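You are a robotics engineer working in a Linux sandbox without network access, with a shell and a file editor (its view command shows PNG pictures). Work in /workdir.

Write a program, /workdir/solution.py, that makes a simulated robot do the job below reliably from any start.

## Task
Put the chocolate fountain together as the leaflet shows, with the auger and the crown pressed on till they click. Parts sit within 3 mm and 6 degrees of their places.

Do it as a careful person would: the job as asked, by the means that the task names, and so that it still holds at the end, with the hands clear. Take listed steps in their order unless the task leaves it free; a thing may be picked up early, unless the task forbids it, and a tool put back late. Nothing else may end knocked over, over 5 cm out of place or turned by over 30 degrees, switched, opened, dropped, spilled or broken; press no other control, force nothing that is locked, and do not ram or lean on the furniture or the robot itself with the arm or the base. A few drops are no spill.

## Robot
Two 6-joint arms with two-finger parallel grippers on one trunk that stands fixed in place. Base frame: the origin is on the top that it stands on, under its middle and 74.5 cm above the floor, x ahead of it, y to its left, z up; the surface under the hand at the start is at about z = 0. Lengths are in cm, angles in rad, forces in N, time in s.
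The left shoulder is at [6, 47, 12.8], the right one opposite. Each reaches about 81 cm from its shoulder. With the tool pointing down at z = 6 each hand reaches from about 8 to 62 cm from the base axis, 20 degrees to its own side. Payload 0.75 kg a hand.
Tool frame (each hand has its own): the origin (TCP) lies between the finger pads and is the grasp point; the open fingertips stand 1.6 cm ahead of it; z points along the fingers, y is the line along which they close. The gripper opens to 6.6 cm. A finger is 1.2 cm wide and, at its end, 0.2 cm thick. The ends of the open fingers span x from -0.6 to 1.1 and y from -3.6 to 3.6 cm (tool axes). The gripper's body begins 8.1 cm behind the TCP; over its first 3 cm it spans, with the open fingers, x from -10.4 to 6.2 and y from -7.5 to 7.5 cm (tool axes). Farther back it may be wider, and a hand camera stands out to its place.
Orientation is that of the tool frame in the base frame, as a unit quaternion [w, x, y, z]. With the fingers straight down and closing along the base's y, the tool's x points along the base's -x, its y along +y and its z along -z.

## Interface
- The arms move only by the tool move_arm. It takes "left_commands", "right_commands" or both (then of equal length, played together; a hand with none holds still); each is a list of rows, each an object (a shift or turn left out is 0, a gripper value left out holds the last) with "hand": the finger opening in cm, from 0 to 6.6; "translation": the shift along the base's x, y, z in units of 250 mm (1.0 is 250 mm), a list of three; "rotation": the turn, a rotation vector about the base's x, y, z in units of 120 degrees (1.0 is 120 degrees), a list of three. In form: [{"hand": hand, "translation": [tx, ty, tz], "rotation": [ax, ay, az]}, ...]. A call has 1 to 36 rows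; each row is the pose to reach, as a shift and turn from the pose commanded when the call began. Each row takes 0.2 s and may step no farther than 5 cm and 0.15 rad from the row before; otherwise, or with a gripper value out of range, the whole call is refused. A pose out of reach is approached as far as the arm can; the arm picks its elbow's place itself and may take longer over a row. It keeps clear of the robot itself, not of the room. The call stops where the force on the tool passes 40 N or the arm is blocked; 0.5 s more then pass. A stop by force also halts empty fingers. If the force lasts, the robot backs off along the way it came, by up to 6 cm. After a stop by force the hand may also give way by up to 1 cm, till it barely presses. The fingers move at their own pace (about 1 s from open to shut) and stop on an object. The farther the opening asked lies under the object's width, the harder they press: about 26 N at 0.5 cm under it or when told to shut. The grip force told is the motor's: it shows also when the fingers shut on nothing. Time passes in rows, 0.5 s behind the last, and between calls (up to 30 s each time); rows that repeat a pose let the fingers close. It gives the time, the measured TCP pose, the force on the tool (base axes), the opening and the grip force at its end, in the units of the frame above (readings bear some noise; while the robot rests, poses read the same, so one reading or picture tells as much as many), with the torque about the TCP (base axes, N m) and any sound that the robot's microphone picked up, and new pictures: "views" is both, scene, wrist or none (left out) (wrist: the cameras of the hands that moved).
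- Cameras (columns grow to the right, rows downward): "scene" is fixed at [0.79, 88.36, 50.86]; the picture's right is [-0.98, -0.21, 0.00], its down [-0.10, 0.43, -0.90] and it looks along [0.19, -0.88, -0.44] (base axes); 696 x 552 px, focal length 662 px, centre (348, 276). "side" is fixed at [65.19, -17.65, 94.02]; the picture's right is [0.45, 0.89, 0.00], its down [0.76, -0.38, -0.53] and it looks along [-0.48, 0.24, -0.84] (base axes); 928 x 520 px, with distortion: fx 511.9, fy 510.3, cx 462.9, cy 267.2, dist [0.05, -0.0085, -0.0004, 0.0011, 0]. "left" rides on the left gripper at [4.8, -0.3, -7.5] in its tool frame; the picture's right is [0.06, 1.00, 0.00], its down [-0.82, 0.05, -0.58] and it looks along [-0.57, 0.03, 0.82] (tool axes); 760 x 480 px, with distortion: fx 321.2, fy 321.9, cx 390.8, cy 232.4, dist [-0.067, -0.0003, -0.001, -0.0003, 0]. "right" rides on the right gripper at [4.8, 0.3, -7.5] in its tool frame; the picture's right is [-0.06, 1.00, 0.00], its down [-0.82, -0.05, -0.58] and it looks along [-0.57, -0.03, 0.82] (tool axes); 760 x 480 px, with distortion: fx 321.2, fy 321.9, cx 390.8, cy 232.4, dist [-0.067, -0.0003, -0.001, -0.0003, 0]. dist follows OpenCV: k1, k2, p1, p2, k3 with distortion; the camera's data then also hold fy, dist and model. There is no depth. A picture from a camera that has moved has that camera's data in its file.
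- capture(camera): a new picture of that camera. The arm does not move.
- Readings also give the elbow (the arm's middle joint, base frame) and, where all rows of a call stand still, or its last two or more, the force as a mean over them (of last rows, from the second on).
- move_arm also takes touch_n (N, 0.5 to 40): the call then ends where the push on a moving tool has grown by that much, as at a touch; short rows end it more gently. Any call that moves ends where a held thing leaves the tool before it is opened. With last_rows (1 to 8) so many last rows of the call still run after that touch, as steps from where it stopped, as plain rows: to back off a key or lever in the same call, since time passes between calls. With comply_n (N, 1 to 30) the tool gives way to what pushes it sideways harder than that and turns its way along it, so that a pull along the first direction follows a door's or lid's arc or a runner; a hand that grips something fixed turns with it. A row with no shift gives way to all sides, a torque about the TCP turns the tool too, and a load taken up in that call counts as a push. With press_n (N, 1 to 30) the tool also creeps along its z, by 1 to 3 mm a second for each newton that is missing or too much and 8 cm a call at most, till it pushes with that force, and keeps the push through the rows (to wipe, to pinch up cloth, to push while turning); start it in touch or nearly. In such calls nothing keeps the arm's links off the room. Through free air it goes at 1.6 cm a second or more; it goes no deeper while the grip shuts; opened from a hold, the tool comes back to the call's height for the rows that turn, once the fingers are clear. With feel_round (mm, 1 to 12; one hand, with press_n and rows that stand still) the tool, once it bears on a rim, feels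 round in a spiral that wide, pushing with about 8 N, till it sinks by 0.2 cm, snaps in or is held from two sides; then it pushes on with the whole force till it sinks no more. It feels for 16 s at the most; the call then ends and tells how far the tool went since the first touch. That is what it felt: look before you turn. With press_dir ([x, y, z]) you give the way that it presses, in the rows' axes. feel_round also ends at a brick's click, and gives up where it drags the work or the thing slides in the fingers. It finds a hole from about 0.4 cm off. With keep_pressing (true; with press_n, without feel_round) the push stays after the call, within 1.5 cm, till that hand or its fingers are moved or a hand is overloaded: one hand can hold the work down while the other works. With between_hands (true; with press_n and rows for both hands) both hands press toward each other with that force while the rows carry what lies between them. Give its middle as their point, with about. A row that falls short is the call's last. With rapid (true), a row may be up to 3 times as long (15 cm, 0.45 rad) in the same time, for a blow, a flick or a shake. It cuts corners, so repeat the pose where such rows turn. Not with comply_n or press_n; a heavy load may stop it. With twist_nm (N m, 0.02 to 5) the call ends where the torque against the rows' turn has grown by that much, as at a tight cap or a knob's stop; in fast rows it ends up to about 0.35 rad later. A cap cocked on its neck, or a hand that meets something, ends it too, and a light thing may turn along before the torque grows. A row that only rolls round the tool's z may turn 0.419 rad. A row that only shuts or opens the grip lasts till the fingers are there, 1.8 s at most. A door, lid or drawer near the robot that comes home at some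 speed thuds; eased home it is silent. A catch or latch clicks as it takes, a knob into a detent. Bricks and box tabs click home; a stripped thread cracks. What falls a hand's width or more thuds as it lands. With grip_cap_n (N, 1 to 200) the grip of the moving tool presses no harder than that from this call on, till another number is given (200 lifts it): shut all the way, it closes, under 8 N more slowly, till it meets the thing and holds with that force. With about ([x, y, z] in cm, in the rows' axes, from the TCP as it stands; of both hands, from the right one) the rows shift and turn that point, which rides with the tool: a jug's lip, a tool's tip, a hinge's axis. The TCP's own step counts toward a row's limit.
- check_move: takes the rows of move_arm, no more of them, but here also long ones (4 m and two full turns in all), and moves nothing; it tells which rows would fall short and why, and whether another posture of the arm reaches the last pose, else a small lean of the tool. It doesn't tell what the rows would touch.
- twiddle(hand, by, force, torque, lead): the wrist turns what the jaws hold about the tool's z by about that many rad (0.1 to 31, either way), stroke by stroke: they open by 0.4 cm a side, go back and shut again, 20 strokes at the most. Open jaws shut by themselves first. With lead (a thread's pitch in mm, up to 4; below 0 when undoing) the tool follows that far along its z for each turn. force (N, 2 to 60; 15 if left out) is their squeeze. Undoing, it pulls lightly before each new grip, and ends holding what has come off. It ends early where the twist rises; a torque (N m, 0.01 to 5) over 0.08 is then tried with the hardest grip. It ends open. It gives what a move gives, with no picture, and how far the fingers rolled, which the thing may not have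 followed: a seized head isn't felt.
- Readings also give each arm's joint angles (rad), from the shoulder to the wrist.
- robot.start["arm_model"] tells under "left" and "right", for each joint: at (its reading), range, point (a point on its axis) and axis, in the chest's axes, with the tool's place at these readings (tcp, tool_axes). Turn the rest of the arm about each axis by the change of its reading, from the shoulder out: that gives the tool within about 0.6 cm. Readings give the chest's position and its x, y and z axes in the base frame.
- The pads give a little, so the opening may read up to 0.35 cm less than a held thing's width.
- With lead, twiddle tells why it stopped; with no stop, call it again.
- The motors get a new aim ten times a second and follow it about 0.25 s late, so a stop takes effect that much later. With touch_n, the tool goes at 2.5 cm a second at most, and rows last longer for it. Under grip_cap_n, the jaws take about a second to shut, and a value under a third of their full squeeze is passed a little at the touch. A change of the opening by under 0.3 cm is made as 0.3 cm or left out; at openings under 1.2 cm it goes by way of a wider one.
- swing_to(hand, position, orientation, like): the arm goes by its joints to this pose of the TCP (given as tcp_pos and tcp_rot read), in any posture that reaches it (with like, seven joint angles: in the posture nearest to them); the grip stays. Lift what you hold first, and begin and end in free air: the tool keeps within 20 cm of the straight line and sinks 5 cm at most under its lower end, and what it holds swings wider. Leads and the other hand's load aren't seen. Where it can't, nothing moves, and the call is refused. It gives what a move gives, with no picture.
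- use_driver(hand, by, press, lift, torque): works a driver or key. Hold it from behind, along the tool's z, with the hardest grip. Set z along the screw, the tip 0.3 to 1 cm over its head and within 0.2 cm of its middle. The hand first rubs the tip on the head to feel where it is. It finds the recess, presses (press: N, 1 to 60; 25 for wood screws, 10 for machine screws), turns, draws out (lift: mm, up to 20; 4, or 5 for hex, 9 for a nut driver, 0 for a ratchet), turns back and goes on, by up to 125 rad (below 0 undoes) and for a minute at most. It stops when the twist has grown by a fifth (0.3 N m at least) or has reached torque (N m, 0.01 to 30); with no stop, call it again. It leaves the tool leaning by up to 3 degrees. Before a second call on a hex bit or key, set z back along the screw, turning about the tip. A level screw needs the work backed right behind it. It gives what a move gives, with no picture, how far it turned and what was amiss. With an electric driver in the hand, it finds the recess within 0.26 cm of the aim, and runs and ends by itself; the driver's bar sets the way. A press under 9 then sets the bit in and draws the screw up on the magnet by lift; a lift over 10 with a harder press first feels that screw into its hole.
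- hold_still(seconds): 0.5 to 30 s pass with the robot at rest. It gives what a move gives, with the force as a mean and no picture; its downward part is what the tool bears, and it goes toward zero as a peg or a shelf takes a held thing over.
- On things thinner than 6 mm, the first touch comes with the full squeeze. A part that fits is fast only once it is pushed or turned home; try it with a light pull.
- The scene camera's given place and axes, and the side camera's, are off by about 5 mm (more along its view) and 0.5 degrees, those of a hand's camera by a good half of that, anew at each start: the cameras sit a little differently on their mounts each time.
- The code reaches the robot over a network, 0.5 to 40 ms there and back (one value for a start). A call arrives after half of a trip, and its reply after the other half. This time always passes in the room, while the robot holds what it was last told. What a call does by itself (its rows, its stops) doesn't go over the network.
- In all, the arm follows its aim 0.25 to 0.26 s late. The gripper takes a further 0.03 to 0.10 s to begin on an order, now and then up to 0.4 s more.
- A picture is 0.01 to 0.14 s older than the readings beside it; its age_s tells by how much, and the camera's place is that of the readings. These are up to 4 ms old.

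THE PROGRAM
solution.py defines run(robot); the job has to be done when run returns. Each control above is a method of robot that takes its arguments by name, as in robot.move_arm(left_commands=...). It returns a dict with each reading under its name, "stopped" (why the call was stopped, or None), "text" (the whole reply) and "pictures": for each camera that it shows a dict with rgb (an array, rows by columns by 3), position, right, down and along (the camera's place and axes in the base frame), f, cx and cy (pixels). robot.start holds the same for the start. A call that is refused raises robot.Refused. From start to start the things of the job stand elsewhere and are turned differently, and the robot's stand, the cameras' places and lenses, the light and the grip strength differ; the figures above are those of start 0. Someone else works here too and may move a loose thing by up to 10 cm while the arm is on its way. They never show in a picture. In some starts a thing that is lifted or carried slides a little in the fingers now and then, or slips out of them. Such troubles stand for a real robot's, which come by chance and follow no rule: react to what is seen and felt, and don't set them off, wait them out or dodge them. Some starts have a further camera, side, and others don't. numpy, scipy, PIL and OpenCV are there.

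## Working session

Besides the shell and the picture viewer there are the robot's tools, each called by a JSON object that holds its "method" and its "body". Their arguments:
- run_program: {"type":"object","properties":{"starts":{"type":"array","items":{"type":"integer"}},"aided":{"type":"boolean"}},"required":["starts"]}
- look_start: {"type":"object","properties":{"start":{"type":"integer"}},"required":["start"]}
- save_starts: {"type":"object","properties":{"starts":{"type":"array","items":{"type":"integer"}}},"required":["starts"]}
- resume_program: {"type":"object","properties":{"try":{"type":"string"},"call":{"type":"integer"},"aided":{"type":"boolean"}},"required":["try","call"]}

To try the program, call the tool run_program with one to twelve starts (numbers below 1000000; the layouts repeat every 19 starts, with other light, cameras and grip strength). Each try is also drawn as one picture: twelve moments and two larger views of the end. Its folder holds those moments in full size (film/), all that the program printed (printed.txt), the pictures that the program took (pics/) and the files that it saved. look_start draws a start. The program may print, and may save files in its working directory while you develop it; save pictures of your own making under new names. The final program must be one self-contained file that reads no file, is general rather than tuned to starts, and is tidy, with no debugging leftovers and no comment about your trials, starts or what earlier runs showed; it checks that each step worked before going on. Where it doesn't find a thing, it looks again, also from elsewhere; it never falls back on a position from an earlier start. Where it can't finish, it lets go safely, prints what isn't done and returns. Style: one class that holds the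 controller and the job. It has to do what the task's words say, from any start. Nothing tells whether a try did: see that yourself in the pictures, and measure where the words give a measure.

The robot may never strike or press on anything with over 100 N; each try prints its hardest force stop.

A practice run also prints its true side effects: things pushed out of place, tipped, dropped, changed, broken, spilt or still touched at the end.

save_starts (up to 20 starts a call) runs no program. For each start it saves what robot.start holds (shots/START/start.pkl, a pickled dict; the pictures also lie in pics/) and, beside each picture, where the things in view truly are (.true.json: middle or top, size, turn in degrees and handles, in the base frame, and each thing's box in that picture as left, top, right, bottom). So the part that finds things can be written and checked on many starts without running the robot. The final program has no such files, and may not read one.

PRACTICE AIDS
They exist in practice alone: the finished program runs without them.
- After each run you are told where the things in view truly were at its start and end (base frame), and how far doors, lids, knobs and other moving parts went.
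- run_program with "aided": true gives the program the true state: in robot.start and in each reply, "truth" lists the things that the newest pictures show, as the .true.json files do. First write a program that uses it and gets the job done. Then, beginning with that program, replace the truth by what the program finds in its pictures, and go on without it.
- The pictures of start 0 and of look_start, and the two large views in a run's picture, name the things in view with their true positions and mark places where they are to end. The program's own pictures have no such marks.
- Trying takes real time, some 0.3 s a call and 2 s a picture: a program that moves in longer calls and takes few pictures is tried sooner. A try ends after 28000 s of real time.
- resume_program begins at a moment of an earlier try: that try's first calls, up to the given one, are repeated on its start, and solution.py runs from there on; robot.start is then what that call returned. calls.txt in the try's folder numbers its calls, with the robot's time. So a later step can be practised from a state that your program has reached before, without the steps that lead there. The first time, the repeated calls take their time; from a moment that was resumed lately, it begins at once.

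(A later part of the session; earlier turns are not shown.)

```bash
cd /workdir; ls runs/002_start0 runs/002_start0/pics; cut -c1-400 runs/002_start0/printed.txt | head -50; cat runs/002_start0/calls.txt | cut -c1-200 | head -12
```

```text
runs/002_start0:
calls.txt
film
film.png
log.pkl
pics
printed.txt
solution.py

runs/002_start0/pics:
000_left.json
000_left.png
000_right.json
000_right.png
000_scene.json
000_scene.png
000_side.json
000_side.png
003_right.json
003_right.png
005_right.json
005_right.png
008_right.json
008_right.png
010_right.json
010_right.png
012_right.json
012_right.png
014_right.json
014_right.png
017_right.json
017_right.png
019_right.json
019_right.png
021_right.json
021_right.png
024_right.json
024_right.png
026_right.json
026_right.png
031_right.json
031_right.png
033_right.json
033_right.png
035_right.json
035_right.png
037_right.json
037_right.png
040_right.json
040_right.png
042_left.json
042_left.png
046_left.json
046_left.png
048_left.json
048_left.png
050_left.json
050_left.png
051_scene.json
051_scene.png
052_side.json
052_side.png
dict_keys(['stopped', 'text', 'time', 'left_tcp_pos', 'left_tcp_rot', 'left_wrist_force', 'left_wrist_torque', 'left_gripper_width', 'left_gripper_force', 'left_joint angles', 'left_elbow', 'right_tcp_pos', 'right_tcp_rot', 'right_wrist_force', 'right_wrist_torque', 'right_gripper_width', 'right_gripper_force', 'right_joint angles', 'right_elbow', 'chest position', 'chest axes', 'truth', 'pictures
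[{'name': 'chocolate fountain base', 'centre': [33.7, 2.5, 3.8], 'size': [14.0, 14.0, 7.6], 'yaw': -9.0, 'tilt': 0, 'foot_top_z': [0.0, 7.6]}, {'name': 'fountain bowl', 'centre': [32.4, 31.4, 2.1], 'size': [15.5, 15.5, 3.4], 'yaw': -13.0, 'tilt': 0, 'foot_top_z': [0.4, 3.8]}, {'name': 'fountain tower', 'centre': [13.1, 28.5, 6.6], 'size': [4.7, 4.7, 13.2], 'yaw': 48.0, 'tilt': 0, 'foot_top_z': [0.
left t 1.8 cmd [25. 35. 32.] err [ 0.15 -0.14  0.12] rerr [-0.2  0.   0.2] F [4.8, -3.5, 4.4] w 6.61 None [0.56, -0.391, 0.0, 1.648, 0.005, 1.883, 0.565]
time: 1.8
left_tcp_pos: [25.15, 34.86, 32.12]
left_tcp_rot: [0.0, -0.002, 1.0, -0.002]
left_wrist_force: [4.8, -3.5, 4.4]
left_wrist_torque: [-0.06, -0.24, 0.04]
left_gripper_width: 6.61
left_gripper_force: 0.2
left_joint angles: [0.56, -0.391, 0.0, 1.648, 0.005, 1.883, 0.565]
left_elbow: [1.0, 50.21, 42.8]
right_tcp_pos: [28.64, -3.91, 26.44]
right_tcp_rot: [-0.004, -0.002, 1.0, -0.008]
right_wrist_force: [4.6, 10.4, 5.4]
right_wrist_torque: [-0.17, 0.15, 0.02]
right_gripper_width: 6.61
right_gripper_force: 0.0
right_joint angles: [1.086, 0.583, 0.0, 0.583, 0.002, 1.995, 1.082]
right_elbow: [16.01, -28.0, 34.6]
left joints allow a turn about the tool's z of: [3.491, -2.443]
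chest position: [-0.0, 0.0, 12.8]
chest axes: [[1.0, 0.0, 0.0], [0.0, 1.0, 0.0], [0.0, 0.0, 1.0]]
right t 3.3 cmd [30. -5. 27.] err [ 0.02  0.22 -0.7 ] rerr [-0.8  0.6  0.5] F [5.2, 14.8, 4.8] w 6.61 None [1.215, 0.346, 0.0, 1.04, -0.4, 1.606, 1.157]
dict_keys(['stopped', 'text', 'taken', 'truth', 'pictures']) taken [{'name': 'chocolate fountain base', 'centre': [33.7, 2.5, 3.8], 'size': [14.0, 14.0, 7.6], 'yaw': -9.0, 'tilt': 0, 'foot_top_z': [0.0, 7.6]}, {'name': 'fountain bowl', 'centre': [32.4, 31.4, 2.1], 'size': [15.5, 15.5, 3.4], 'yaw': -13.0, 'tilt': 0, 'foot_top_z': [0.4, 3.8]}, {'name': 'fountain tower', 'centre': [13.1, 28.5, 6.6], 
right t 4.8 cmd [40. -7. 27.] err [-0.19 -0.37  0.09] rerr [-0.1  0.3  0.2] F [-5.9, -11.1, -4.4] w 6.61 None [1.028, 0.389, 0.0, 0.974, -0.438, 1.497, 0.993]
right t 6.0 cmd [40. 10. 27.] err [ -0.22 -11.01   0.05] rerr [ 0.2 -0.   0.6] F [-2.9, -6.1, -3.0] w 6.61 None [1.093, 0.791, 0.0, 0.269, -0.468, 1.791, 0.911]
right t 8.2 cmd [44. -7. 31.] err [  0.07 -10.72  -0.59] rerr [-0.2  1.   0.7] F [7.1, 8.7, 3.8] w 6.61 None [0.878, 0.066, 0.0, 1.422, -0.614, 1.171, 0.967]
right t 9.7 cmd [44.  3. 31.] err [ -0.25 -11.01  -0.14] rerr [0.2 0.3 1.1] F [-6.1, -10.7, -5.6] w 6.61 None [1.021, 0.356, 0.0, 1.005, -0.651, 1.346, 1.009]
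right t 10.9 cmd [44. 13. 31.] err [ -0.19 -14.42  -0.13] rerr [0.1 0.2 1. ] F [-4.8, -9.0, -3.5] w 6.61 None [1.087, 0.747, 0.0, 0.326, -0.665, 1.611, 0.88]
right t 13.4 cmd [42. -7. 24.] err [ -0.18 -14.5   -0.34] rerr [-0.1  0.8  0.7] F [5.3, 8.4, 2.0] w 6.61 None [0.859, -0.066, 0.0, 1.81, -0.695, 0.953, 1.127]
right t 14.9 cmd [42.  3. 24.] err [ -0.28 -14.79  -0.06] rerr [0.1 0.3 1. ] F [-4.6, -8.6, -3.2] w 6.61 None [1.016, 0.182, 0.0, 1.492, -0.723, 1.1, 1.213]
right t 16.4 cmd [42. 13. 24.] err [ -0.22 -14.78  -0.09] rerr [ 0.1 -0.   0.9] F [-6.1, -11.2, -4.5] w 6.61 None [1.122, 0.517, 0.0, 0.983, -0.714, 1.3, 1.18]
right t 18.6 cmd [33.   2.5 22. ] err [  0.   -14.51  -0.59] rerr [-0.1  0.5  0.1] F [7.3, 10.1, 1.7] w 6.61 None [0.911, 0.293, 0.0, 1.223, 0.005, 1.632, 0.909]
right t 20.1 cmd [33.   2.5 12. ] err [ -0.29 -14.83   0.64] rerr [ 0.8 -0.2  0.2] F [1.0, 0.6, 3.3] w 6.61 None [0.911, 0.293, 0.0, 1.518, 0.005, 1.316, 0.908]
right t 21.5 cmd [33.   2.5 20. ] err [ -0.18 -14.8   -0.82] rerr [-0.7  0.9  0.1] F [1.0, 2.4, -4.6] w 6.61 None [0.911, 0.288, 0.0, 1.307, 0.005, 1.566, 0.908]
right t 23.6 cmd [ 25. -14.  20.] err [-1.000e-02 -1.468e+01  3.500e-01] rerr [0.5 0.1 0.1] F [5.3, 5.5, 1.0] w 6.61 None [0.761, -0.312, 0.0, 1.979, 0.009, 1.471, 0.757]
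right t 25.3 cmd [ 25. -14.   7.] err [ -0.29 -14.84   0.73] rerr [ 0.9 -0.3  0.2] F [0.3, 0.2, 3.7] w 6.61 None [0.764, -0.19, 0.0, 2.311, 0.01, 1.005, 0.756]
right t 26.8 cmd [ 25.  -25.5   7. ] err [ -0.23 -14.7    0.55] rerr [0.9 0.1 0.2] F [6.5, 2.6, -0.9] w 6.61 None [0.332, -0.391, 0.0, 2.496, 0.019, 1.033, 0.316]
right t 28.6 cmd [ 39.  -27.8   7. ] err [ -0.65 -14.71   0.41] rerr [ 0.9  0.2 -0.1] F [-7.7, -0.2, -0.8] w 6.61 None [0.127, 0.03, 0.0, 2.073, 0.019, 1.042, 0.119]
right t 30.1 cmd [ 38. -16.   7.] err [ -0.56 -14.94   0.42] rerr [0.8 0.3 0.1] F [-6.7, -4.2, -1.1] w 6.61 None [0.464, 0.106, 0.0, 1.974, 0.016, 1.059, 0.454]
right t 32.4 cmd [ 30. -25.  25.] err [ -0.23 -14.67  -0.09] rerr [ 0.5  0.9 -0.1] F [0.9, 1.0, -5.6] w 6.61 None [0.288, -0.353, 0.0, 1.862, 0.014, 1.646, 0.291]
left t 34.8 cmd [31.  31.4 12. ] err [-0.21  0.13  0.39] rerr [-0.5 -0.3  0. ] F [0.4, 0.1, 3.3] w 6.61 None [0.553, -0.159, 0.0, 2.105, 0.007, 1.187, 0.552]
left t 36.5 cmd [31.  31.4 25. ] err [-0.09  0.08 -0.45] rerr [0.1 0.9 0. ] F [0.1, -0.2, -4.4] w 6.61 None [0.553, -0.208, 0.0, 1.74, 0.007, 1.623, 0.552]
left t 38.2 cmd [23.  19.5 21. ] err [-0.11  0.39  0.17] rerr [-0.1  0.   0. ] F [-1.2, 1.7, 0.8] w 6.61 None [1.012, -0.131, 0.0, 1.775, 0.002, 1.496, 1.012]
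left t 39.4 cmd [17.  19.5 21. ] err [ 0.06  0.16 -0.07] rerr [0.5 0.1 0. ] F [4.0, -7.0, 3.8] w 6.61 None [1.187, -0.204, 0.0, 1.857, -0.002, 1.496, 1.187]
left t 41.9 cmd [13.  28.5 21. ] err [-0.05  0.01  0.17] rerr [-0.5  0.5  0.4] F [0.9, -4.9, 1.7] w 6.61 None [1.199, -0.539, 0.0, 2.126, 0.01, 1.552, 0.157]
1 1.8 s move_arm
2 3.3 s move_arm
3 3.3 s capture
4 4.8 s move_arm
5 4.8 s capture
6 6.0 s move_arm
7 6.0 s capture
8 8.2 s move_arm
9 8.2 s capture
10 9.7 s move_arm
11 9.7 s capture
12 10.9 s move_arm
```

```bash
cd /workdir; python3 - <<'E'
import cv2,numpy as np
d='runs/002_start0/pics/'
ims=[cv2.imread(d+f'{i:03d}_right.png')[::-1,::-1] for i in (5,8,14,21)]
M=np.vstack([np.hstack(ims[:2]),np.hstack(ims[2:])])
cv2.imwrite('v/a.png',cv2.resize(M,None,fx=1.3,fy=1.3,interpolation=cv2.INTER_CUBIC))
E
```

```text
(no output)
```

View /workdir/v/a.png

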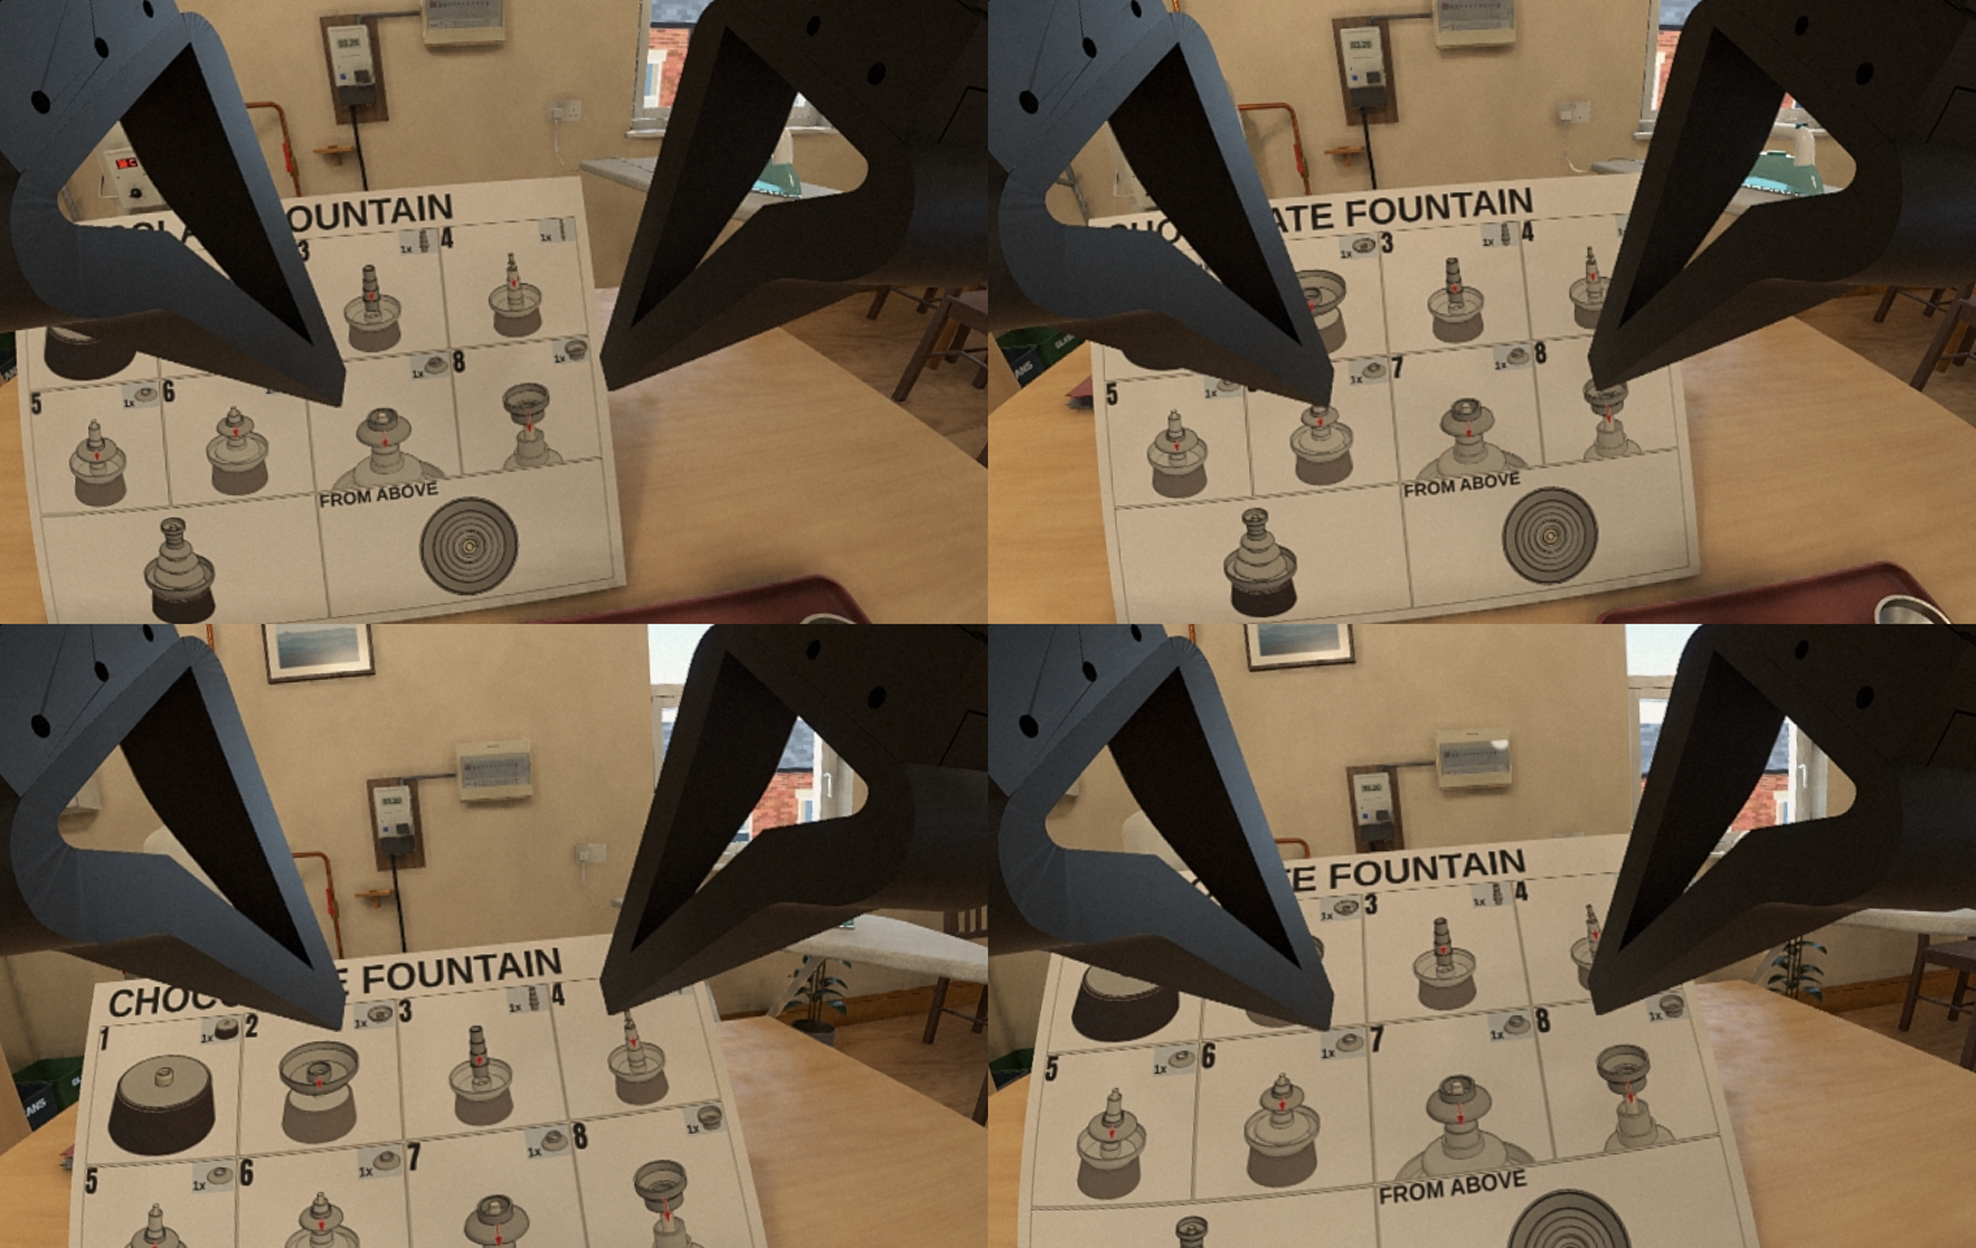

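```bash
cd /workdir; cat > dev/kin.py <<'E'
import numpy as np, pickle, time, cv2
from scipy.spatial.transform import Rotation as Rot
def q2R(q): return Rot.from_quat([q[1],q[2],q[3],q[0]]).as_matrix()
def rv2R(v): return cv2.Rodrigues(np.asarray(v,float))[0]
def R2rv(R): return Rot.from_matrix(R).as_rotvec()
DOWN=np.array([[-1,0,0],[0,1,0],[0,0,-1.]])
def Rz(a): return rv2R([0,0,np.radians(a)])
def Ry(a): return rv2R([0,np.radians(a),0])
def Rx(a): return rv2R([np.radians(a),0,0])
def tool(yaw=0,pitch=0,roll=0):
    return Rz(yaw)@Ry(-pitch)@DOWN@Rz(roll)
IDX=[0,1,3,4,5,6]
class Kin:
    def __init__(s,start,h):
        m=start['arm_model'][h]; C=np.array(start['chest position']); 
        s.q0=np.array(m['at'])[IDX]; s.rng=np.array(m['range'])[IDX]
        s.pt=np.array(m['point'])[IDX]+C; ax=np.array(m['axis'])[IDX]; s.ax=ax/np.linalg.norm(ax,axis=1)[:,None]
        s.p0=np.array(m['tcp'])+C; U,_,V=np.linalg.svd(np.array(m['tool_axes']).T); s.R0=U@V
    def fk(s,q,jac=False):
        R=np.eye(3); t=np.zeros(3); A=[];P=[]
        for i in range(6):
            A.append(R@s.ax[i]); P.append(R@s.pt[i]+t)
            Ri=rv2R(s.ax[i]*(q[i]-s.q0[i])); t=t+R@(s.pt[i]-Ri@s.pt[i]); R=R@Ri
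        p=R@s.p0+t; R=R@s.R0
        if not jac: return p,R
        A=np.array(A);P=np.array(P)
        return p,R,np.vstack([np.cross(A,p-P).T,A.T]),P
    def ik(s,p,R,q):
        q=np.array(q,float)
        for it in range(60):
            p1,R1,J,_=s.fk(q,True); e=np.r_[p-p1,20*R2rv(R@R1.T)]; J=J.copy(); J[3:]*=20
            if np.linalg.norm(e)<1e-3: return q
            d=np.linalg.solve(J.T@J+0.05*np.eye(6),J.T@e); d*=min(1,.4/np.abs(d).max())
            q=np.clip(q+d,s.rng[:,0],s.rng[:,1])
        return None
E
python3 - <<'E'
import sys; sys.path.insert(0,'dev')
from kin import *
st=pickle.load(open('shots/0/start.pkl','rb'))
L=pickle.load(open('runs/002_start0/log.pkl','rb'))
np.set_printoptions(precision=3,suppress=True,linewidth=200)
for e in L:
    h=e['cam']
    if h not in('left','right'): continue
    k=Kin(st,h); l=e['last']; q=np.array(l[h+'_joint angles'])[IDX]
    p,R=k.fk(q); Rm=q2R(l[h+'_tcp_rot']); pm=np.array(l[h+'_tcp_pos'])
    c=e['reply']['pictures'][h]; Rc=np.array([c['right'],c['down'],c['along']]).T
    print(h,pm-p,np.degrees(R2rv(Rm@R.T)),Rm.T@(c['position']-pm),np.degrees(R2rv(Rm.T@Rc)),c['age_s'])
for s in range(0,20,3):
    st=pickle.load(open(f'shots/{s}/start.pkl','rb'))
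    for h in('left','right'):
        c=st['pictures'][h]; Rm=q2R(st[h+'_tcp_rot']); pm=np.array(st[h+'_tcp_pos']);Rc=np.array([c['right'],c['down'],c['along']]).T
        print(s,h,Rm.T@(c['position']-pm),np.degrees(R2rv(Rm.T@Rc)),c['f'],c['fy'],c['cx'],c['cy'],c['dist'])
k=Kin(st,'right'); print(k.fk(np.zeros(6),True))
E
```

```text
right [ 0.023 -0.021 -0.018] [ 0.017 -0.016 -0.013] [ 4.713  0.459 -7.445] [-26.807 -28.496  90.267] 0.091
right [ 0.016 -0.023 -0.058] [-0.107  0.11  -0.026] [ 4.736  0.446 -7.403] [-26.884 -28.538  90.317] 0.104
right [ 0.037 -0.04   0.025] [ 0.08  -0.027  0.076] [ 4.714  0.48  -7.423] [-26.755 -28.522  90.313] 0.089
right [ 0.008  0.031 -0.076] [-0.054  0.102 -0.035] [ 4.752  0.417 -7.45 ] [-26.869 -28.526  90.236] 0.084
right [ 0.009 -0.001 -0.017] [-0.016 -0.019  0.046] [ 4.734  0.445 -7.392] [-26.821 -28.525  90.292] 0.086
right [-0.033  0.048 -0.047] [-0.01  -0.006 -0.058] [ 4.743  0.426 -7.405] [-26.849 -28.367  90.269] 0.098
right [-0.013 -0.065  0.01 ] [ 0.031  0.127 -0.129] [ 4.766  0.457 -7.401] [-26.883 -28.554  90.318] 0.101
right [ 0.012 -0.037  0.008] [ 0.018  0.034 -0.096] [ 4.755  0.436 -7.413] [-26.834 -28.472  90.303] 0.103
right [-0.006 -0.027 -0.025] [ 0.045 -0.006 -0.072] [ 4.716  0.451 -7.394] [-26.805 -28.45   90.199] 0.093
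right [-0.016  0.011 -0.064] [-0.002  0.059  0.028] [ 4.669  0.474 -7.424] [-26.848 -28.494  90.277] 0.098
right [-0.067  0.004 -0.055] [-0.03   0.116  0.172] [ 4.669  0.453 -7.453] [-26.828 -28.509  90.328] 0.077
right [-0.007  0.002  0.004] [-0.052  0.019  0.116] [ 4.684  0.428 -7.433] [-26.856 -28.424  90.34 ] 0.091
right [-0.013 -0.017 -0.007] [-0.034  0.063 -0.089] [ 4.643  0.438 -7.455] [-26.895 -28.47   90.293] 0.103
right [ 0.003  0.03  -0.003] [ 0.013 -0.031  0.02 ] [ 4.671  0.46  -7.445] [-26.851 -28.438  90.22 ] 0.084
right [-0.054 -0.009  0.016] [0.021 0.173 0.033] [ 4.654  0.463 -7.417] [-26.914 -28.542  90.271] 0.096
right [-0.026 -0.007  0.017] [-0.086  0.002  0.048] [ 4.67   0.45  -7.423] [-26.919 -28.373  90.33 ] 0.079
left [-0.012 -0.012 -0.019] [ 0.114 -0.075 -0.138] [ 4.805 -0.189 -7.438] [-27.977 -26.351  83.621] 0.078
left [-0.015 -0.007  0.007] [ 0.02  -0.002 -0.057] [ 4.84  -0.245 -7.43 ] [-28.089 -26.392  83.635] 0.108
left [-0.031  0.007 -0.028] [ 0.019  0.109 -0.039] [ 4.825 -0.19  -7.452] [-28.07  -26.432  83.621] 0.076
left [-0.046 -0.001  0.013] [-0.098  0.086  0.054] [ 4.84  -0.29  -7.439] [-28.043 -26.413  83.68 ] 0.093
0 left [ 4.819 -0.205 -7.434] [-28.009 -26.409  83.602] 321.2 321.9 390.8 232.4 [-0.067 -0.    -0.001 -0.     0.   ]
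0 right [ 4.668  0.454 -7.46 ] [-26.826 -28.426  90.297] 321.2 321.9 390.8 232.4 [-0.067 -0.    -0.001 -0.     0.   ]
3 left [ 4.814 -0.265 -7.475] [-28.051 -26.48   83.494] 321.2 321.9 390.8 232.4 [-0.067 -0.    -0.001 -0.     0.   ]
3 right [ 4.738  0.393 -7.474] [-26.824 -28.574  90.105] 321.2 321.9 390.8 232.4 [-0.067 -0.    -0.001 -0.     0.   ]
6 left [ 4.762 -0.363 -7.478] [-28.163 -26.611  83.503] 321.2 321.9 390.8 232.4 [-0.067 -0.    -0.001 -0.     0.   ]
6 right [ 4.899  0.284 -7.484] [-26.952 -28.699  90.191] 321.2 321.9 390.8 232.4 [-0.067 -0.    -0.001 -0.     0.   ]
9 left [ 4.84  -0.27  -7.484] [-28.054 -26.523  83.561] 321.2 321.9 390.8 232.4 [-0.067 -0.    -0.001 -0.     0.   ]
9 right [ 4.75   0.395 -7.476] [-26.954 -28.528  90.093] 321.2 321.9 390.8 232.4 [-0.067 -0.    -0.001 -0.     0.   ]
12 left [ 4.694 -0.318 -7.488] [-28.073 -26.604  83.547] 321.2 321.9 390.8 232.4 [-0.067 -0.    -0.001 -0.     0.   ]
12 right [ 4.829  0.155 -7.454] [-26.924 -28.558  90.151] 321.2 321.9 390.8 232.4 [-0.067 -0.    -0.001 -0.     0.   ]
15 left [ 4.684 -0.299 -7.466] [-28.144 -26.4    83.674] 321.2 321.9 390.8 232.4 [-0.067 -0.    -0.001 -0.     0.   ]
15 right [ 4.714  0.169 -7.474] [-26.866 -28.522  90.248] 321.2 321.9 390.8 232.4 [-0.067 -0.    -0.001 -0.     0.   ]
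18 left [ 4.808 -0.349 -7.475] [-28.02  -26.338  83.706] 321.2 321.9 390.8 232.4 [-0.067 -0.    -0.001 -0.     0.   ]
18 right [ 4.879  0.35  -7.466] [-26.749 -28.457  90.248] 321.2 321.9 390.8 232.4 [-0.067 -0.    -0.001 -0.     0.   ]
(array([ 11.941, -47.002,  92.774]), array([[ 1.   , -0.001, -0.001],
       [ 0.001,  1.   , -0.   ],
       [ 0.001,  0.   ,  1.   ]]), array([[ 0.002, 79.974, 49.971,  0.001, 19.973, -0.003],
       [ 5.941, -0.003, -0.002, -0.001,  0.   , -0.005],
       [-0.   , -5.941,  0.007,  0.   ,  0.008, -0.   ],
       [ 0.   ,  0.   ,  0.   , -0.   , -0.   , -0.   ],
       [ 0.   ,  1.   ,  1.   , -0.   ,  1.   , -0.   ],
       [ 1.   ,  0.   , -0.   ,  1.   ,  0.   ,  1.   ]]), array([[  6.   , -47.   ,   8.   ],
       [  6.   , -47.   ,  12.8  ],
       [ 11.948, -47.005,  42.803],
       [ 11.946, -47.001,  62.803],
       [ 11.949, -46.999,  72.801],
       [ 11.948, -47.005,  83.273]]))
```

```bash
cd /workdir; cat > dev/base.py <<'E'
import numpy as np, pickle, time, cv2
from scipy.spatial.transform import Rotation as Rot
np.set_printoptions(precision=2,suppress=True,linewidth=220)
def q2R(q): return Rot.from_quat([q[1],q[2],q[3],q[0]]).as_matrix()
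def rv2R(v): return cv2.Rodrigues(np.asarray(v,float))[0]
def R2rv(R): return Rot.from_matrix(R).as_rotvec()
DOWN=np.array([[-1,0,0],[0,1,0],[0,0,-1.]])
def Rz(a): return rv2R([0,0,np.radians(a)])
def Ry(a): return rv2R([0,np.radians(a),0])
def Rx(a): return rv2R([np.radians(a),0,0])
def tool(yaw=0,pitch=0,roll=0):
    return Rz(yaw)@Ry(-pitch)@DOWN@Rz(roll)
IDX=[0,1,3,4,5,6]
SH={'left':np.array([6,47,12.8]),'right':np.array([6,-47,12.8])}
SG={'left':np.array([-1,1,1,-1,1,-1.]),'right':np.ones(6)}
RNG=np.array([[-3.054,3.054],[-1.815,1.2217],[0.035,3.1067],[-3.054,3.054],[-1.8326,2.199],[-3.054,3.054]])
AX=np.array([[0,0,1],[0,1,0],[0,1,0],[0,0,1],[0,1,0],[0,0,1.]])
OFF=np.array([[0,0,0],[5.955,0,30],[0,0,20],[0,0,10],[0,0,10.47],[0,0,9.5]])
def fk(h,q,jac=False):
    R=np.eye(3); p=SH[h].copy(); A=[];P=[]
    for i in range(6):
        A.append(R@AX[i]);P.append(p); R=R@rv2R(AX[i]*q[i]); p=p+R@OFF[i]
    if not jac: return p,R
    A=np.array(A);P=np.array(P)
    return p,R,np.vstack([np.cross(A,p-P).T,A.T]),P
def ik(h,p,R):
    w=np.asarray(p)-19.97*R[:,2]-SH[h]; q1=np.arctan2(w[1],w[0]); r=np.hypot(w[0],w[1]); d=np.linalg.norm(w)
    L1=np.hypot(5.955,30); a=np.arctan2(5.955,30)
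    c=(d*d-L1*L1-900)/(60*L1)
    if abs(c)>0.985: return None
    e=np.arccos(c); q3=e+a; q2=np.arctan2(r,w[2])-np.arctan2(30*np.sin(e),L1+30*c)-a
    M=(rv2R([0,0,q1])@rv2R([0,q2+q3,0])).T@R
    q=np.array([q1,q2,q3,np.arctan2(M[1,2],M[0,2]),np.arccos(np.clip(M[2,2],-1,1)),np.arctan2(M[2,1],-M[2,0])])
    if (q<RNG[:,0]+.02).any() or (q>RNG[:,1]-.02).any(): return None
    return q
def radial(h,p): return np.degrees(np.arctan2(p[1]-SH[h][1],p[0]-SH[h][0]))
class B:
    def __init__(s,robot):
        s.r=robot; s.last=robot.start; s.log=[]; s.moves=[]; s.verbose=True
        s.cmd={h:s.pose(h) for h in('left','right')}
        s.truth={}; s.note(robot.start)
    def note(s,r):
        for t in r.get('truth') or []: s.truth[t['name']]=t
    def pose(s,h): return np.array(s.last[h+'_tcp_pos'],float),q2R(s.last[h+'_tcp_rot'])
    def q(s,h): return np.array(s.last[h+'_joint angles'])[IDX]*SG[h]
    def play(s,h,poses,hand=None,hold=1,**kw):
        poses=list(poses)+[poses[-1]]*hold
        while poses:
            p0,R0=s.cmd[h]; rows=[]
            while poses and len(rows)<36:
                p,R=poses[0]; rv=R2rv(R@R0.T)
                if np.linalg.norm(rv)>2.9: break
                row={'translation':[float(x) for x in (p-p0)/25],'rotation':[float(x) for x in rv/np.radians(120)]}
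                if hand is not None: row['hand']=hand
                rows.append(row); end=poses.pop(0)
            s.last=s.r.move_arm(**{h+'_commands':rows},**kw); s.note(s.last)
            s.cmd[h]=end
            s.moves.append({'h':h,'cmd':dict(s.cmd),'kw':kw,'last':{k:v for k,v in s.last.items() if k!='pictures'}})
            if s.last['stopped']:
                s.cmd[h]=s.pose(h); break
        pm,Rm=s.pose(h); p,R=end
        if s.verbose: print(h[0],'t',s.last['time'],'cmd',p,'err',(pm-p),'rerr',np.degrees(R2rv(Rm@R.T)).round(1),'F',s.last[h+'_wrist_force'],'w',s.last[h+'_gripper_width'],s.last[h+'_gripper_force'],s.last['stopped'] or '',s.q(h),s.extra())
        return s.last
    def extra(s):
        return ' | '.join(l for l in s.last['text'].split('\n') if not l.startswith(('time:','left_','right_','chest','left joints','right joints')))
    def go(s,h,p=None,R=None,step=3.,**kw):
        p0,R0=s.cmd[h]
        p=p0 if p is None else np.array(p,float); R=R0 if R is None else R
        assert ik(h,p,R) is not None,(h,p)
        rv=R2rv(R@R0.T); d=p-p0
        n=int(max(1,np.ceil(np.linalg.norm(d)/step),np.ceil(np.linalg.norm(rv)/.12)))
        return s.play(h,[(p0+d*i/n,rv2R(rv*i/n)@R0) for i in range(1,n+1)],**kw)
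    def goj(s,h,p,R,**kw):
        q1=ik(h,p,R); assert q1 is not None,(h,p)
        q0=ik(h,*s.cmd[h])
        if q0 is None: q0=s.q(h)
        n=1
        while True:
            P=[s.cmd[h]]+[fk(h,q0+(q1-q0)*i/n) for i in range(1,n+1)]
            if all(np.linalg.norm(a[0]-b[0])<3.5 and np.linalg.norm(R2rv(a[1]@b[1].T))<.14 for a,b in zip(P,P[1:])): break
            n+=1
        return s.play(h,P[1:],**kw)
    def snap(s,cam,tag=''):
        r=s.r.capture(camera=cam); s.note(r)
        s.log.append({'tag':tag,'cam':cam,'pic':r['pictures'][cam],'truth':dict(s.truth),'last':{k:v for k,v in s.last.items() if k!='pictures'}})
        return r
    def save(s): pickle.dump({'pics':s.log,'moves':s.moves},open('log.pkl','wb'))
E
cat > dev/e2.py <<'E'
def run(robot):
    b=B(robot)
    try: main(b)
    finally: b.save()
def main(b):
    T={k:np.array(v['centre']) for k,v in b.truth.items()}
    def pose(h,tg,dist,pitch,roll=180,dy=None):
        # tool placed so that the camera's centre ray meets tg at dist
        if dy is None: dy=(15 if h=='left' else -15)
        R=tool(radial(h,tg)+dy,pitch,roll)
        p=np.array(tg)-R@(np.array([4.8,0,-7.5])+dist*np.array([-.57,0,.82]))
        return p,R
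    def look(h,name,z,dist,pitch,roll=180,dy=None,via=None):
        tg=np.r_[T[name][:2],z]; p,R=pose(h,tg,dist,pitch,roll,dy)
        if ik(h,p,R) is None: print('skip',name,p); return
        if via:
            b.go(h,np.r_[b.cmd[h][0][:2],max(via,b.cmd[h][0][2])]); b.goj(h,np.r_[p[:2],max(via,p[2])],R); b.go(h,p,R)
        else: b.goj(h,p,R)
        b.snap(h,name)
    b.goj('left',[25,35,32],tool(-30,0)); b.snap('left','o')
    b.goj('right',[22,-25,32],tool(30,0)); b.snap('right','o')
    for n in ['small tier','middle tier','fountain crown','large tier']:
        look('right',n,2.5,14,0,0,0,via=12)
        look('right',n,2.5,14,25,0,0)
    look('right','chocolate fountain base',7,14,25,0,0,via=16)
    b.goj('right',[22,-25,30],tool(30,0)); b.snap('right','o')
    b.goj('right',[25,-25,30],tool(radial('right',[25,-25])-15,30,180)); b.snap('right','o'); b.snap('side'); b.snap('scene')
    for n in ['small tier','middle tier','fountain crown','large tier']:
        look('right',n,2.5,14,35,via=12)
    look('right','chocolate fountain base',7,14,35,via=16)
    look('right','chocolate fountain base',7,28,35)
    b.goj('right',[25,-25,30],tool(radial('right',[25,-25])-15,30,180)); b.snap('right','o')
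    look('left','fountain bowl',2,15,0,0,0,via=25)
    look('left','auger',15,13,0,0,30,via=25)
    look('left','fountain tower',13,14,0,0,0,via=25)
    b.goj('left',[25,35,32],tool(-30,0)); b.snap('left','o')
    b.goj('left',[28,30,32],tool(radial('left',[28,30])+15,30,180)); b.snap('left','o')
    look('left','fountain bowl',2,16,35,dy=35,via=25)
    look('left','auger',15,13,35,via=25)
    look('left','chocolate fountain base',7,28,35,via=28)
    b.goj('left',[28,30,32],tool(radial('left',[28,30])+15,30,180)); b.snap('left','o')
    b.goj('right',[22,-25,30],tool(60,20))
    b.goj('right',[20,-5,22],tool(80,60)); b.snap('right','o')
    b.goj('right',[20,8,15],tool(80,60)); b.snap('right','auger')
    b.goj('right',[21,13,10],tool(78,60)); b.snap('right','auger')
    b.goj('right',[14,12,13],tool(85,70)); b.snap('right','auger')
    b.goj('right',[13,21,11],tool(85,68)); b.snap('right','tower')
    b.snap('side'); b.snap('scene')
E
cat dev/base.py dev/e2.py > solution.py
```

```text
(no output)
```

{"method": "run_program", "body": {"starts": [0], "aided": true}}

```text
start 0: the program ran to its end; ended at 116 s after 107 calls; force stops 0; side effects: none; picture: runs/003_start0/film.png
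truly, at the start (base frame, cm): chocolate fountain base middle [33.7, 2.5, 3.8], turned -9.0 degrees; fountain bowl middle [32.4, 31.4, 2.1], turned -13.0 degrees; fountain tower middle [13.1, 28.5, 6.6], turned 48.0 degrees; large tier middle [38.4, -15.9, 1.7], turned -92.0 degrees; middle tier middle [25.3, -25.5, 1.7], turned -92.0 degrees; small tier middle [25.0, -14.0, 1.7], turned -92.0 degrees; auger middle [23.5, 19.5, 8.0], turned -90.0 degrees; fountain crown middle [39.5, -27.8, 1.8], turned 17.0 degrees; parts tray middle [32.3, -20.2, 0.8], turned -92.0 degrees; parts tray middle [32.0, 26.5, 0.8], turned -90.0 degrees; leaflet middle [57.5, 3.0, 13.3], turned -90.0 degrees
truly, at the end (base frame, cm): chocolate fountain base middle [23.8, 1.2, 3.8], turned -10.0 degrees; fountain bowl middle [32.4, 31.4, 2.1], turned -13.0 degrees; fountain tower middle [13.1, 28.5, 6.6], turned 48.0 degrees; large tier middle [38.4, -15.9, 1.7], turned -92.0 degrees; middle tier middle [25.3, -25.5, 1.7], turned -92.0 degrees; small tier middle [25.0, -14.0, 1.7], turned -92.0 degrees; auger middle [23.5, 19.5, 8.0], turned -90.0 degrees; fountain crown middle [39.5, -27.8, 1.8], turned 17.0 degrees; parts tray middle [32.0, 26.5, 0.8], turned -90.0 degrees
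1  [-0.56 -0.4   1.66 -0.01  1.89 -0.03] 
l t 86.3 cmd [28. 30. 32.] err [-0.01  0.06  0.05] rerr [1.3 1.1 0.8] F [4.3, -2.9, 4.7] w 6.61 0.0  [-0.81 -0.53  1.84  0.21  1.39  2.73] 
l t 87.2 cmd [28. 30. 32.] err [-0.02  0.06  0.04] rerr [1.3 1.1 0.8] F [3.4, -3.0, 4.6] w 6.61 0.0  [-0.81 -0.53  1.84  0.21  1.39  2.73] 
l t 88.7 cmd [32.71 31.42 25.  ] err [-0.13  0.15  0.34] rerr [0.6 1.2 0.7] F [0.3, -0.2, 3.1] w 6.61 0.2  [-0.82 -0.44  2.03  0.5   1.21  2.14] 
l t 90.7 cmd [32.71 31.42  9.08] err [-0.23  0.15  0.52] rerr [0.8 0.9 0.5] F [-0.1, -1.3, 4.7] w 6.61 0.0  [-0.83 -0.26  2.44  0.75  0.73  1.72] 
l t 92.6 cmd [32.71 31.42 25.  ] err [-0.15  0.2  -0.45] rerr [1.7 1.7 0.8] F [1.9, -1.2, -5.4] w 6.61 0.0  [-0.82 -0.43  2.04  0.5   1.21  2.13] 
l t 94.5 cmd [23.74 19.28 25.  ] err [-0.13  0.13 -0.11] rerr [2.  0.8 0.8] F [1.6, -4.5, 3.6] w 6.61 0.0  [-1.15 -0.44  2.04  0.28  1.02  2.65] 
l t 95.6 cmd [23.74 19.28 19.09] err [-0.22  0.26  0.36] rerr [1.3 0.5 0.7] F [0.2, 0.7, 2.9] w 6.61 0.1  [-1.15 -0.43  2.22  0.32  0.83  2.58] 
l t 97.0 cmd [23.74 19.28 28.  ] err [-0.11  0.15 -0.5 ] rerr [2.1 0.8 0.6] F [-0.2, 0.3, -4.3] w 6.61 0.1  [-1.14 -0.44  1.95  0.26  1.11  2.68] 
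l t 98.9 cmd [33.9   2.31 28.  ] err [-0.25  0.1  -0.42] rerr [1.7 0.4 0.5] F [-4.7, 8.2, -5.4] w 6.61 0.0  [-1.09  0.21  1.24  0.23  1.14  2.76] 
l t 99.8 cmd [33.9   2.31 26.07] err [-0.22 -0.04 -0.29] rerr [1.8 0.6 0.3] F [1.9, -3.8, 3.0] w 6.61 0.0  [-1.09  0.21  1.3   0.23  1.08  2.75] 
l t 102.5 cmd [28. 30. 32.] err [-0.03 -0.12  0.09] rerr [1.2 0.5 0.4] F [3.6, -3.8, 4.9] w 6.61 0.1  [-0.81 -0.53  1.84  0.22  1.38  2.73] 
r t 107.3 cmd [ 22. -25.  30.] err [-0.14 -0.24  0.33] rerr [0.  0.9 0.7] F [-3.9, -2.3, -6.7] w 6.61 0.1  [ 0.89 -0.49  1.82  0.07  1.48 -0.16] 
r t 110.2 cmd [20. -5. 22.] err [-0.05 -0.23  0.57] rerr [0.1 0.6 1.1] F [1.2, -0.6, 1.6] w 6.61 0.1  [ 1.14 -0.22  2.16  0.96  0.3  -1.07] 
r t 112.0 cmd [20.  8. 15.] err [-0.16 -0.63 -0.02] rerr [-0.5  1.1  1. ] F [-1.4, -7.7, 2.9] w 6.61 0.1  [ 1.28  0.25  1.85  1.49  0.13 -1.55] 
r t 113.3 cmd [21. 13. 10.] err [-0.08 -0.63 -0.12] rerr [-0.4  0.8  1. ] F [-0.3, -8.8, 3.3] w 6.61 0.2  [ 1.3   0.48  1.68  2.18  0.09 -2.22] 
r t 114.7 cmd [14. 12. 13.] err [-0.03 -0.19 -1.25] rerr [-1.7  0.8  0.7] F [2.5, 10.5, -3.6] w 6.61 0.0  [ 1.41  0.41  1.83  2.85  0.3  -2.88] 
r t 116.0 cmd [13. 21. 11.] err [-0.07 -0.53 -0.33] rerr [-0.7  0.3  1. ] F [2.4, -9.9, 2.8] w 6.61 0.0  [ 1.46  0.66  1.41  2.74  0.11 -2.76]
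```

```bash
cd /workdir; cat > dev/mont.py <<'E'
import sys,pickle,cv2,numpy as np
def mont(ims,cols,out,scale=1):
    h=max(i.shape[0] for i in ims); w=max(i.shape[1] for i in ims)
    ims=[cv2.copyMakeBorder(np.ascontiguousarray(i),0,h-i.shape[0],0,w-i.shape[1],cv2.BORDER_CONSTANT) for i in ims]
    while len(ims)%cols: ims.append(np.zeros_like(ims[0]))
    M=np.vstack([np.hstack(ims[i:i+cols]) for i in range(0,len(ims),cols)])
    if scale!=1: M=cv2.resize(M,None,fx=scale,fy=scale,interpolation=cv2.INTER_CUBIC if scale>1 else cv2.INTER_AREA)
    cv2.imwrite(out,M[...,::-1])
def lab(im,t):
    im=np.ascontiguousarray(im).copy(); cv2.putText(im,t,(4,16),0,.5,(0,0,0),3); cv2.putText(im,t,(4,16),0,.5,(255,255,0),1); return im
E
python3 - <<'E'
import sys; sys.path.insert(0,'dev')
from mont import *
L=pickle.load(open('runs/003_start0/log.pkl','rb'))['pics']
for i,e in enumerate(L): print(i,e['cam'],e['tag'],e['last']['time'],e['truth']['chocolate fountain base']['centre'],end='; ')
ims=[lab(e['pic']['rgb'][::-1,::-1][70:430,170:570],f"{i} {e['tag']}") for i,e in enumerate(L) if e['tag'] not in('o','')]
mont(ims[:20],5,'v/a.png')
E
grep skip runs/003_start0/printed.txt
```

```text
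0 left o 1.8 [33.7, 2.5, 3.8]; 1 right o 3.9 [33.7, 2.5, 3.8]; 2 right small tier 8.1 [33.7, 2.5, 3.8]; 3 right small tier 9.6 [33.7, 2.5, 3.8]; 4 right middle tier 13.6 [33.7, 2.5, 3.8]; 5 right middle tier 15.1 [33.7, 2.5, 3.8]; 6 right fountain crown 19.2 [33.7, 2.5, 3.8]; 7 right fountain crown 20.8 [33.7, 2.5, 3.8]; 8 right large tier 24.8 [33.7, 2.5, 3.8]; 9 right large tier 26.3 [33.7, 2.5, 3.8]; 10 right chocolate fountain base 31.0 [33.7, 2.5, 3.8]; 11 right o 34.0 [33.7, 2.5, 3.8]; 12 right o 40.0 [33.7, 2.5, 3.8]; 13 side  40.0 [33.7, 2.5, 3.8]; 14 scene  40.0 [33.7, 2.5, 3.8]; 15 right small tier 44.2 [33.7, 2.5, 3.8]; 16 right middle tier 48.0 [33.7, 2.5, 3.8]; 17 right fountain crown 52.0 [33.7, 2.5, 3.8]; 18 right large tier 55.7 [33.7, 2.5, 3.8]; 19 right chocolate fountain base 60.1 [27.7, 1.8, 3.8]; 20 right chocolate fountain base 61.9 [23.8, 1.2, 3.8]; 21 right o 64.4 [23.8, 1.2, 3.8]; 22 left fountain bowl 68.8 [23.8, 1.2, 3.8]; 23 left auger 73.9 [23.8, 1.2, 3.8]; 24 left fountain tower 78.5 [23.8, 1.2, 3.8]; 25 left o 80.4 [23.8, 1.2, 3.8]; 26 left o 86.3 [23.8, 1.2, 3.8]; 27 left fountain bowl 90.7 [23.8, 1.2, 3.8]; 28 left auger 95.6 [23.8, 1.2, 3.8]; 29 left chocolate fountain base 99.8 [23.8, 1.2, 3.8]; 30 left o 102.5 [23.8, 1.2, 3.8]; 31 right o 110.2 [23.8, 1.2, 3.8]; 32 right auger 112.0 [23.8, 1.2, 3.8]; 33 right auger 113.3 [23.8, 1.2, 3.8]; 34 right auger 114.7 [23.8, 1.2, 3.8]; 35 right tower 116.0 [23.8, 1.2, 3.8]; 36 side  116.0 [23.8, 1.2, 3.8]; 37 scene  116.0 [23.8, 1.2, 3.8]; 
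```

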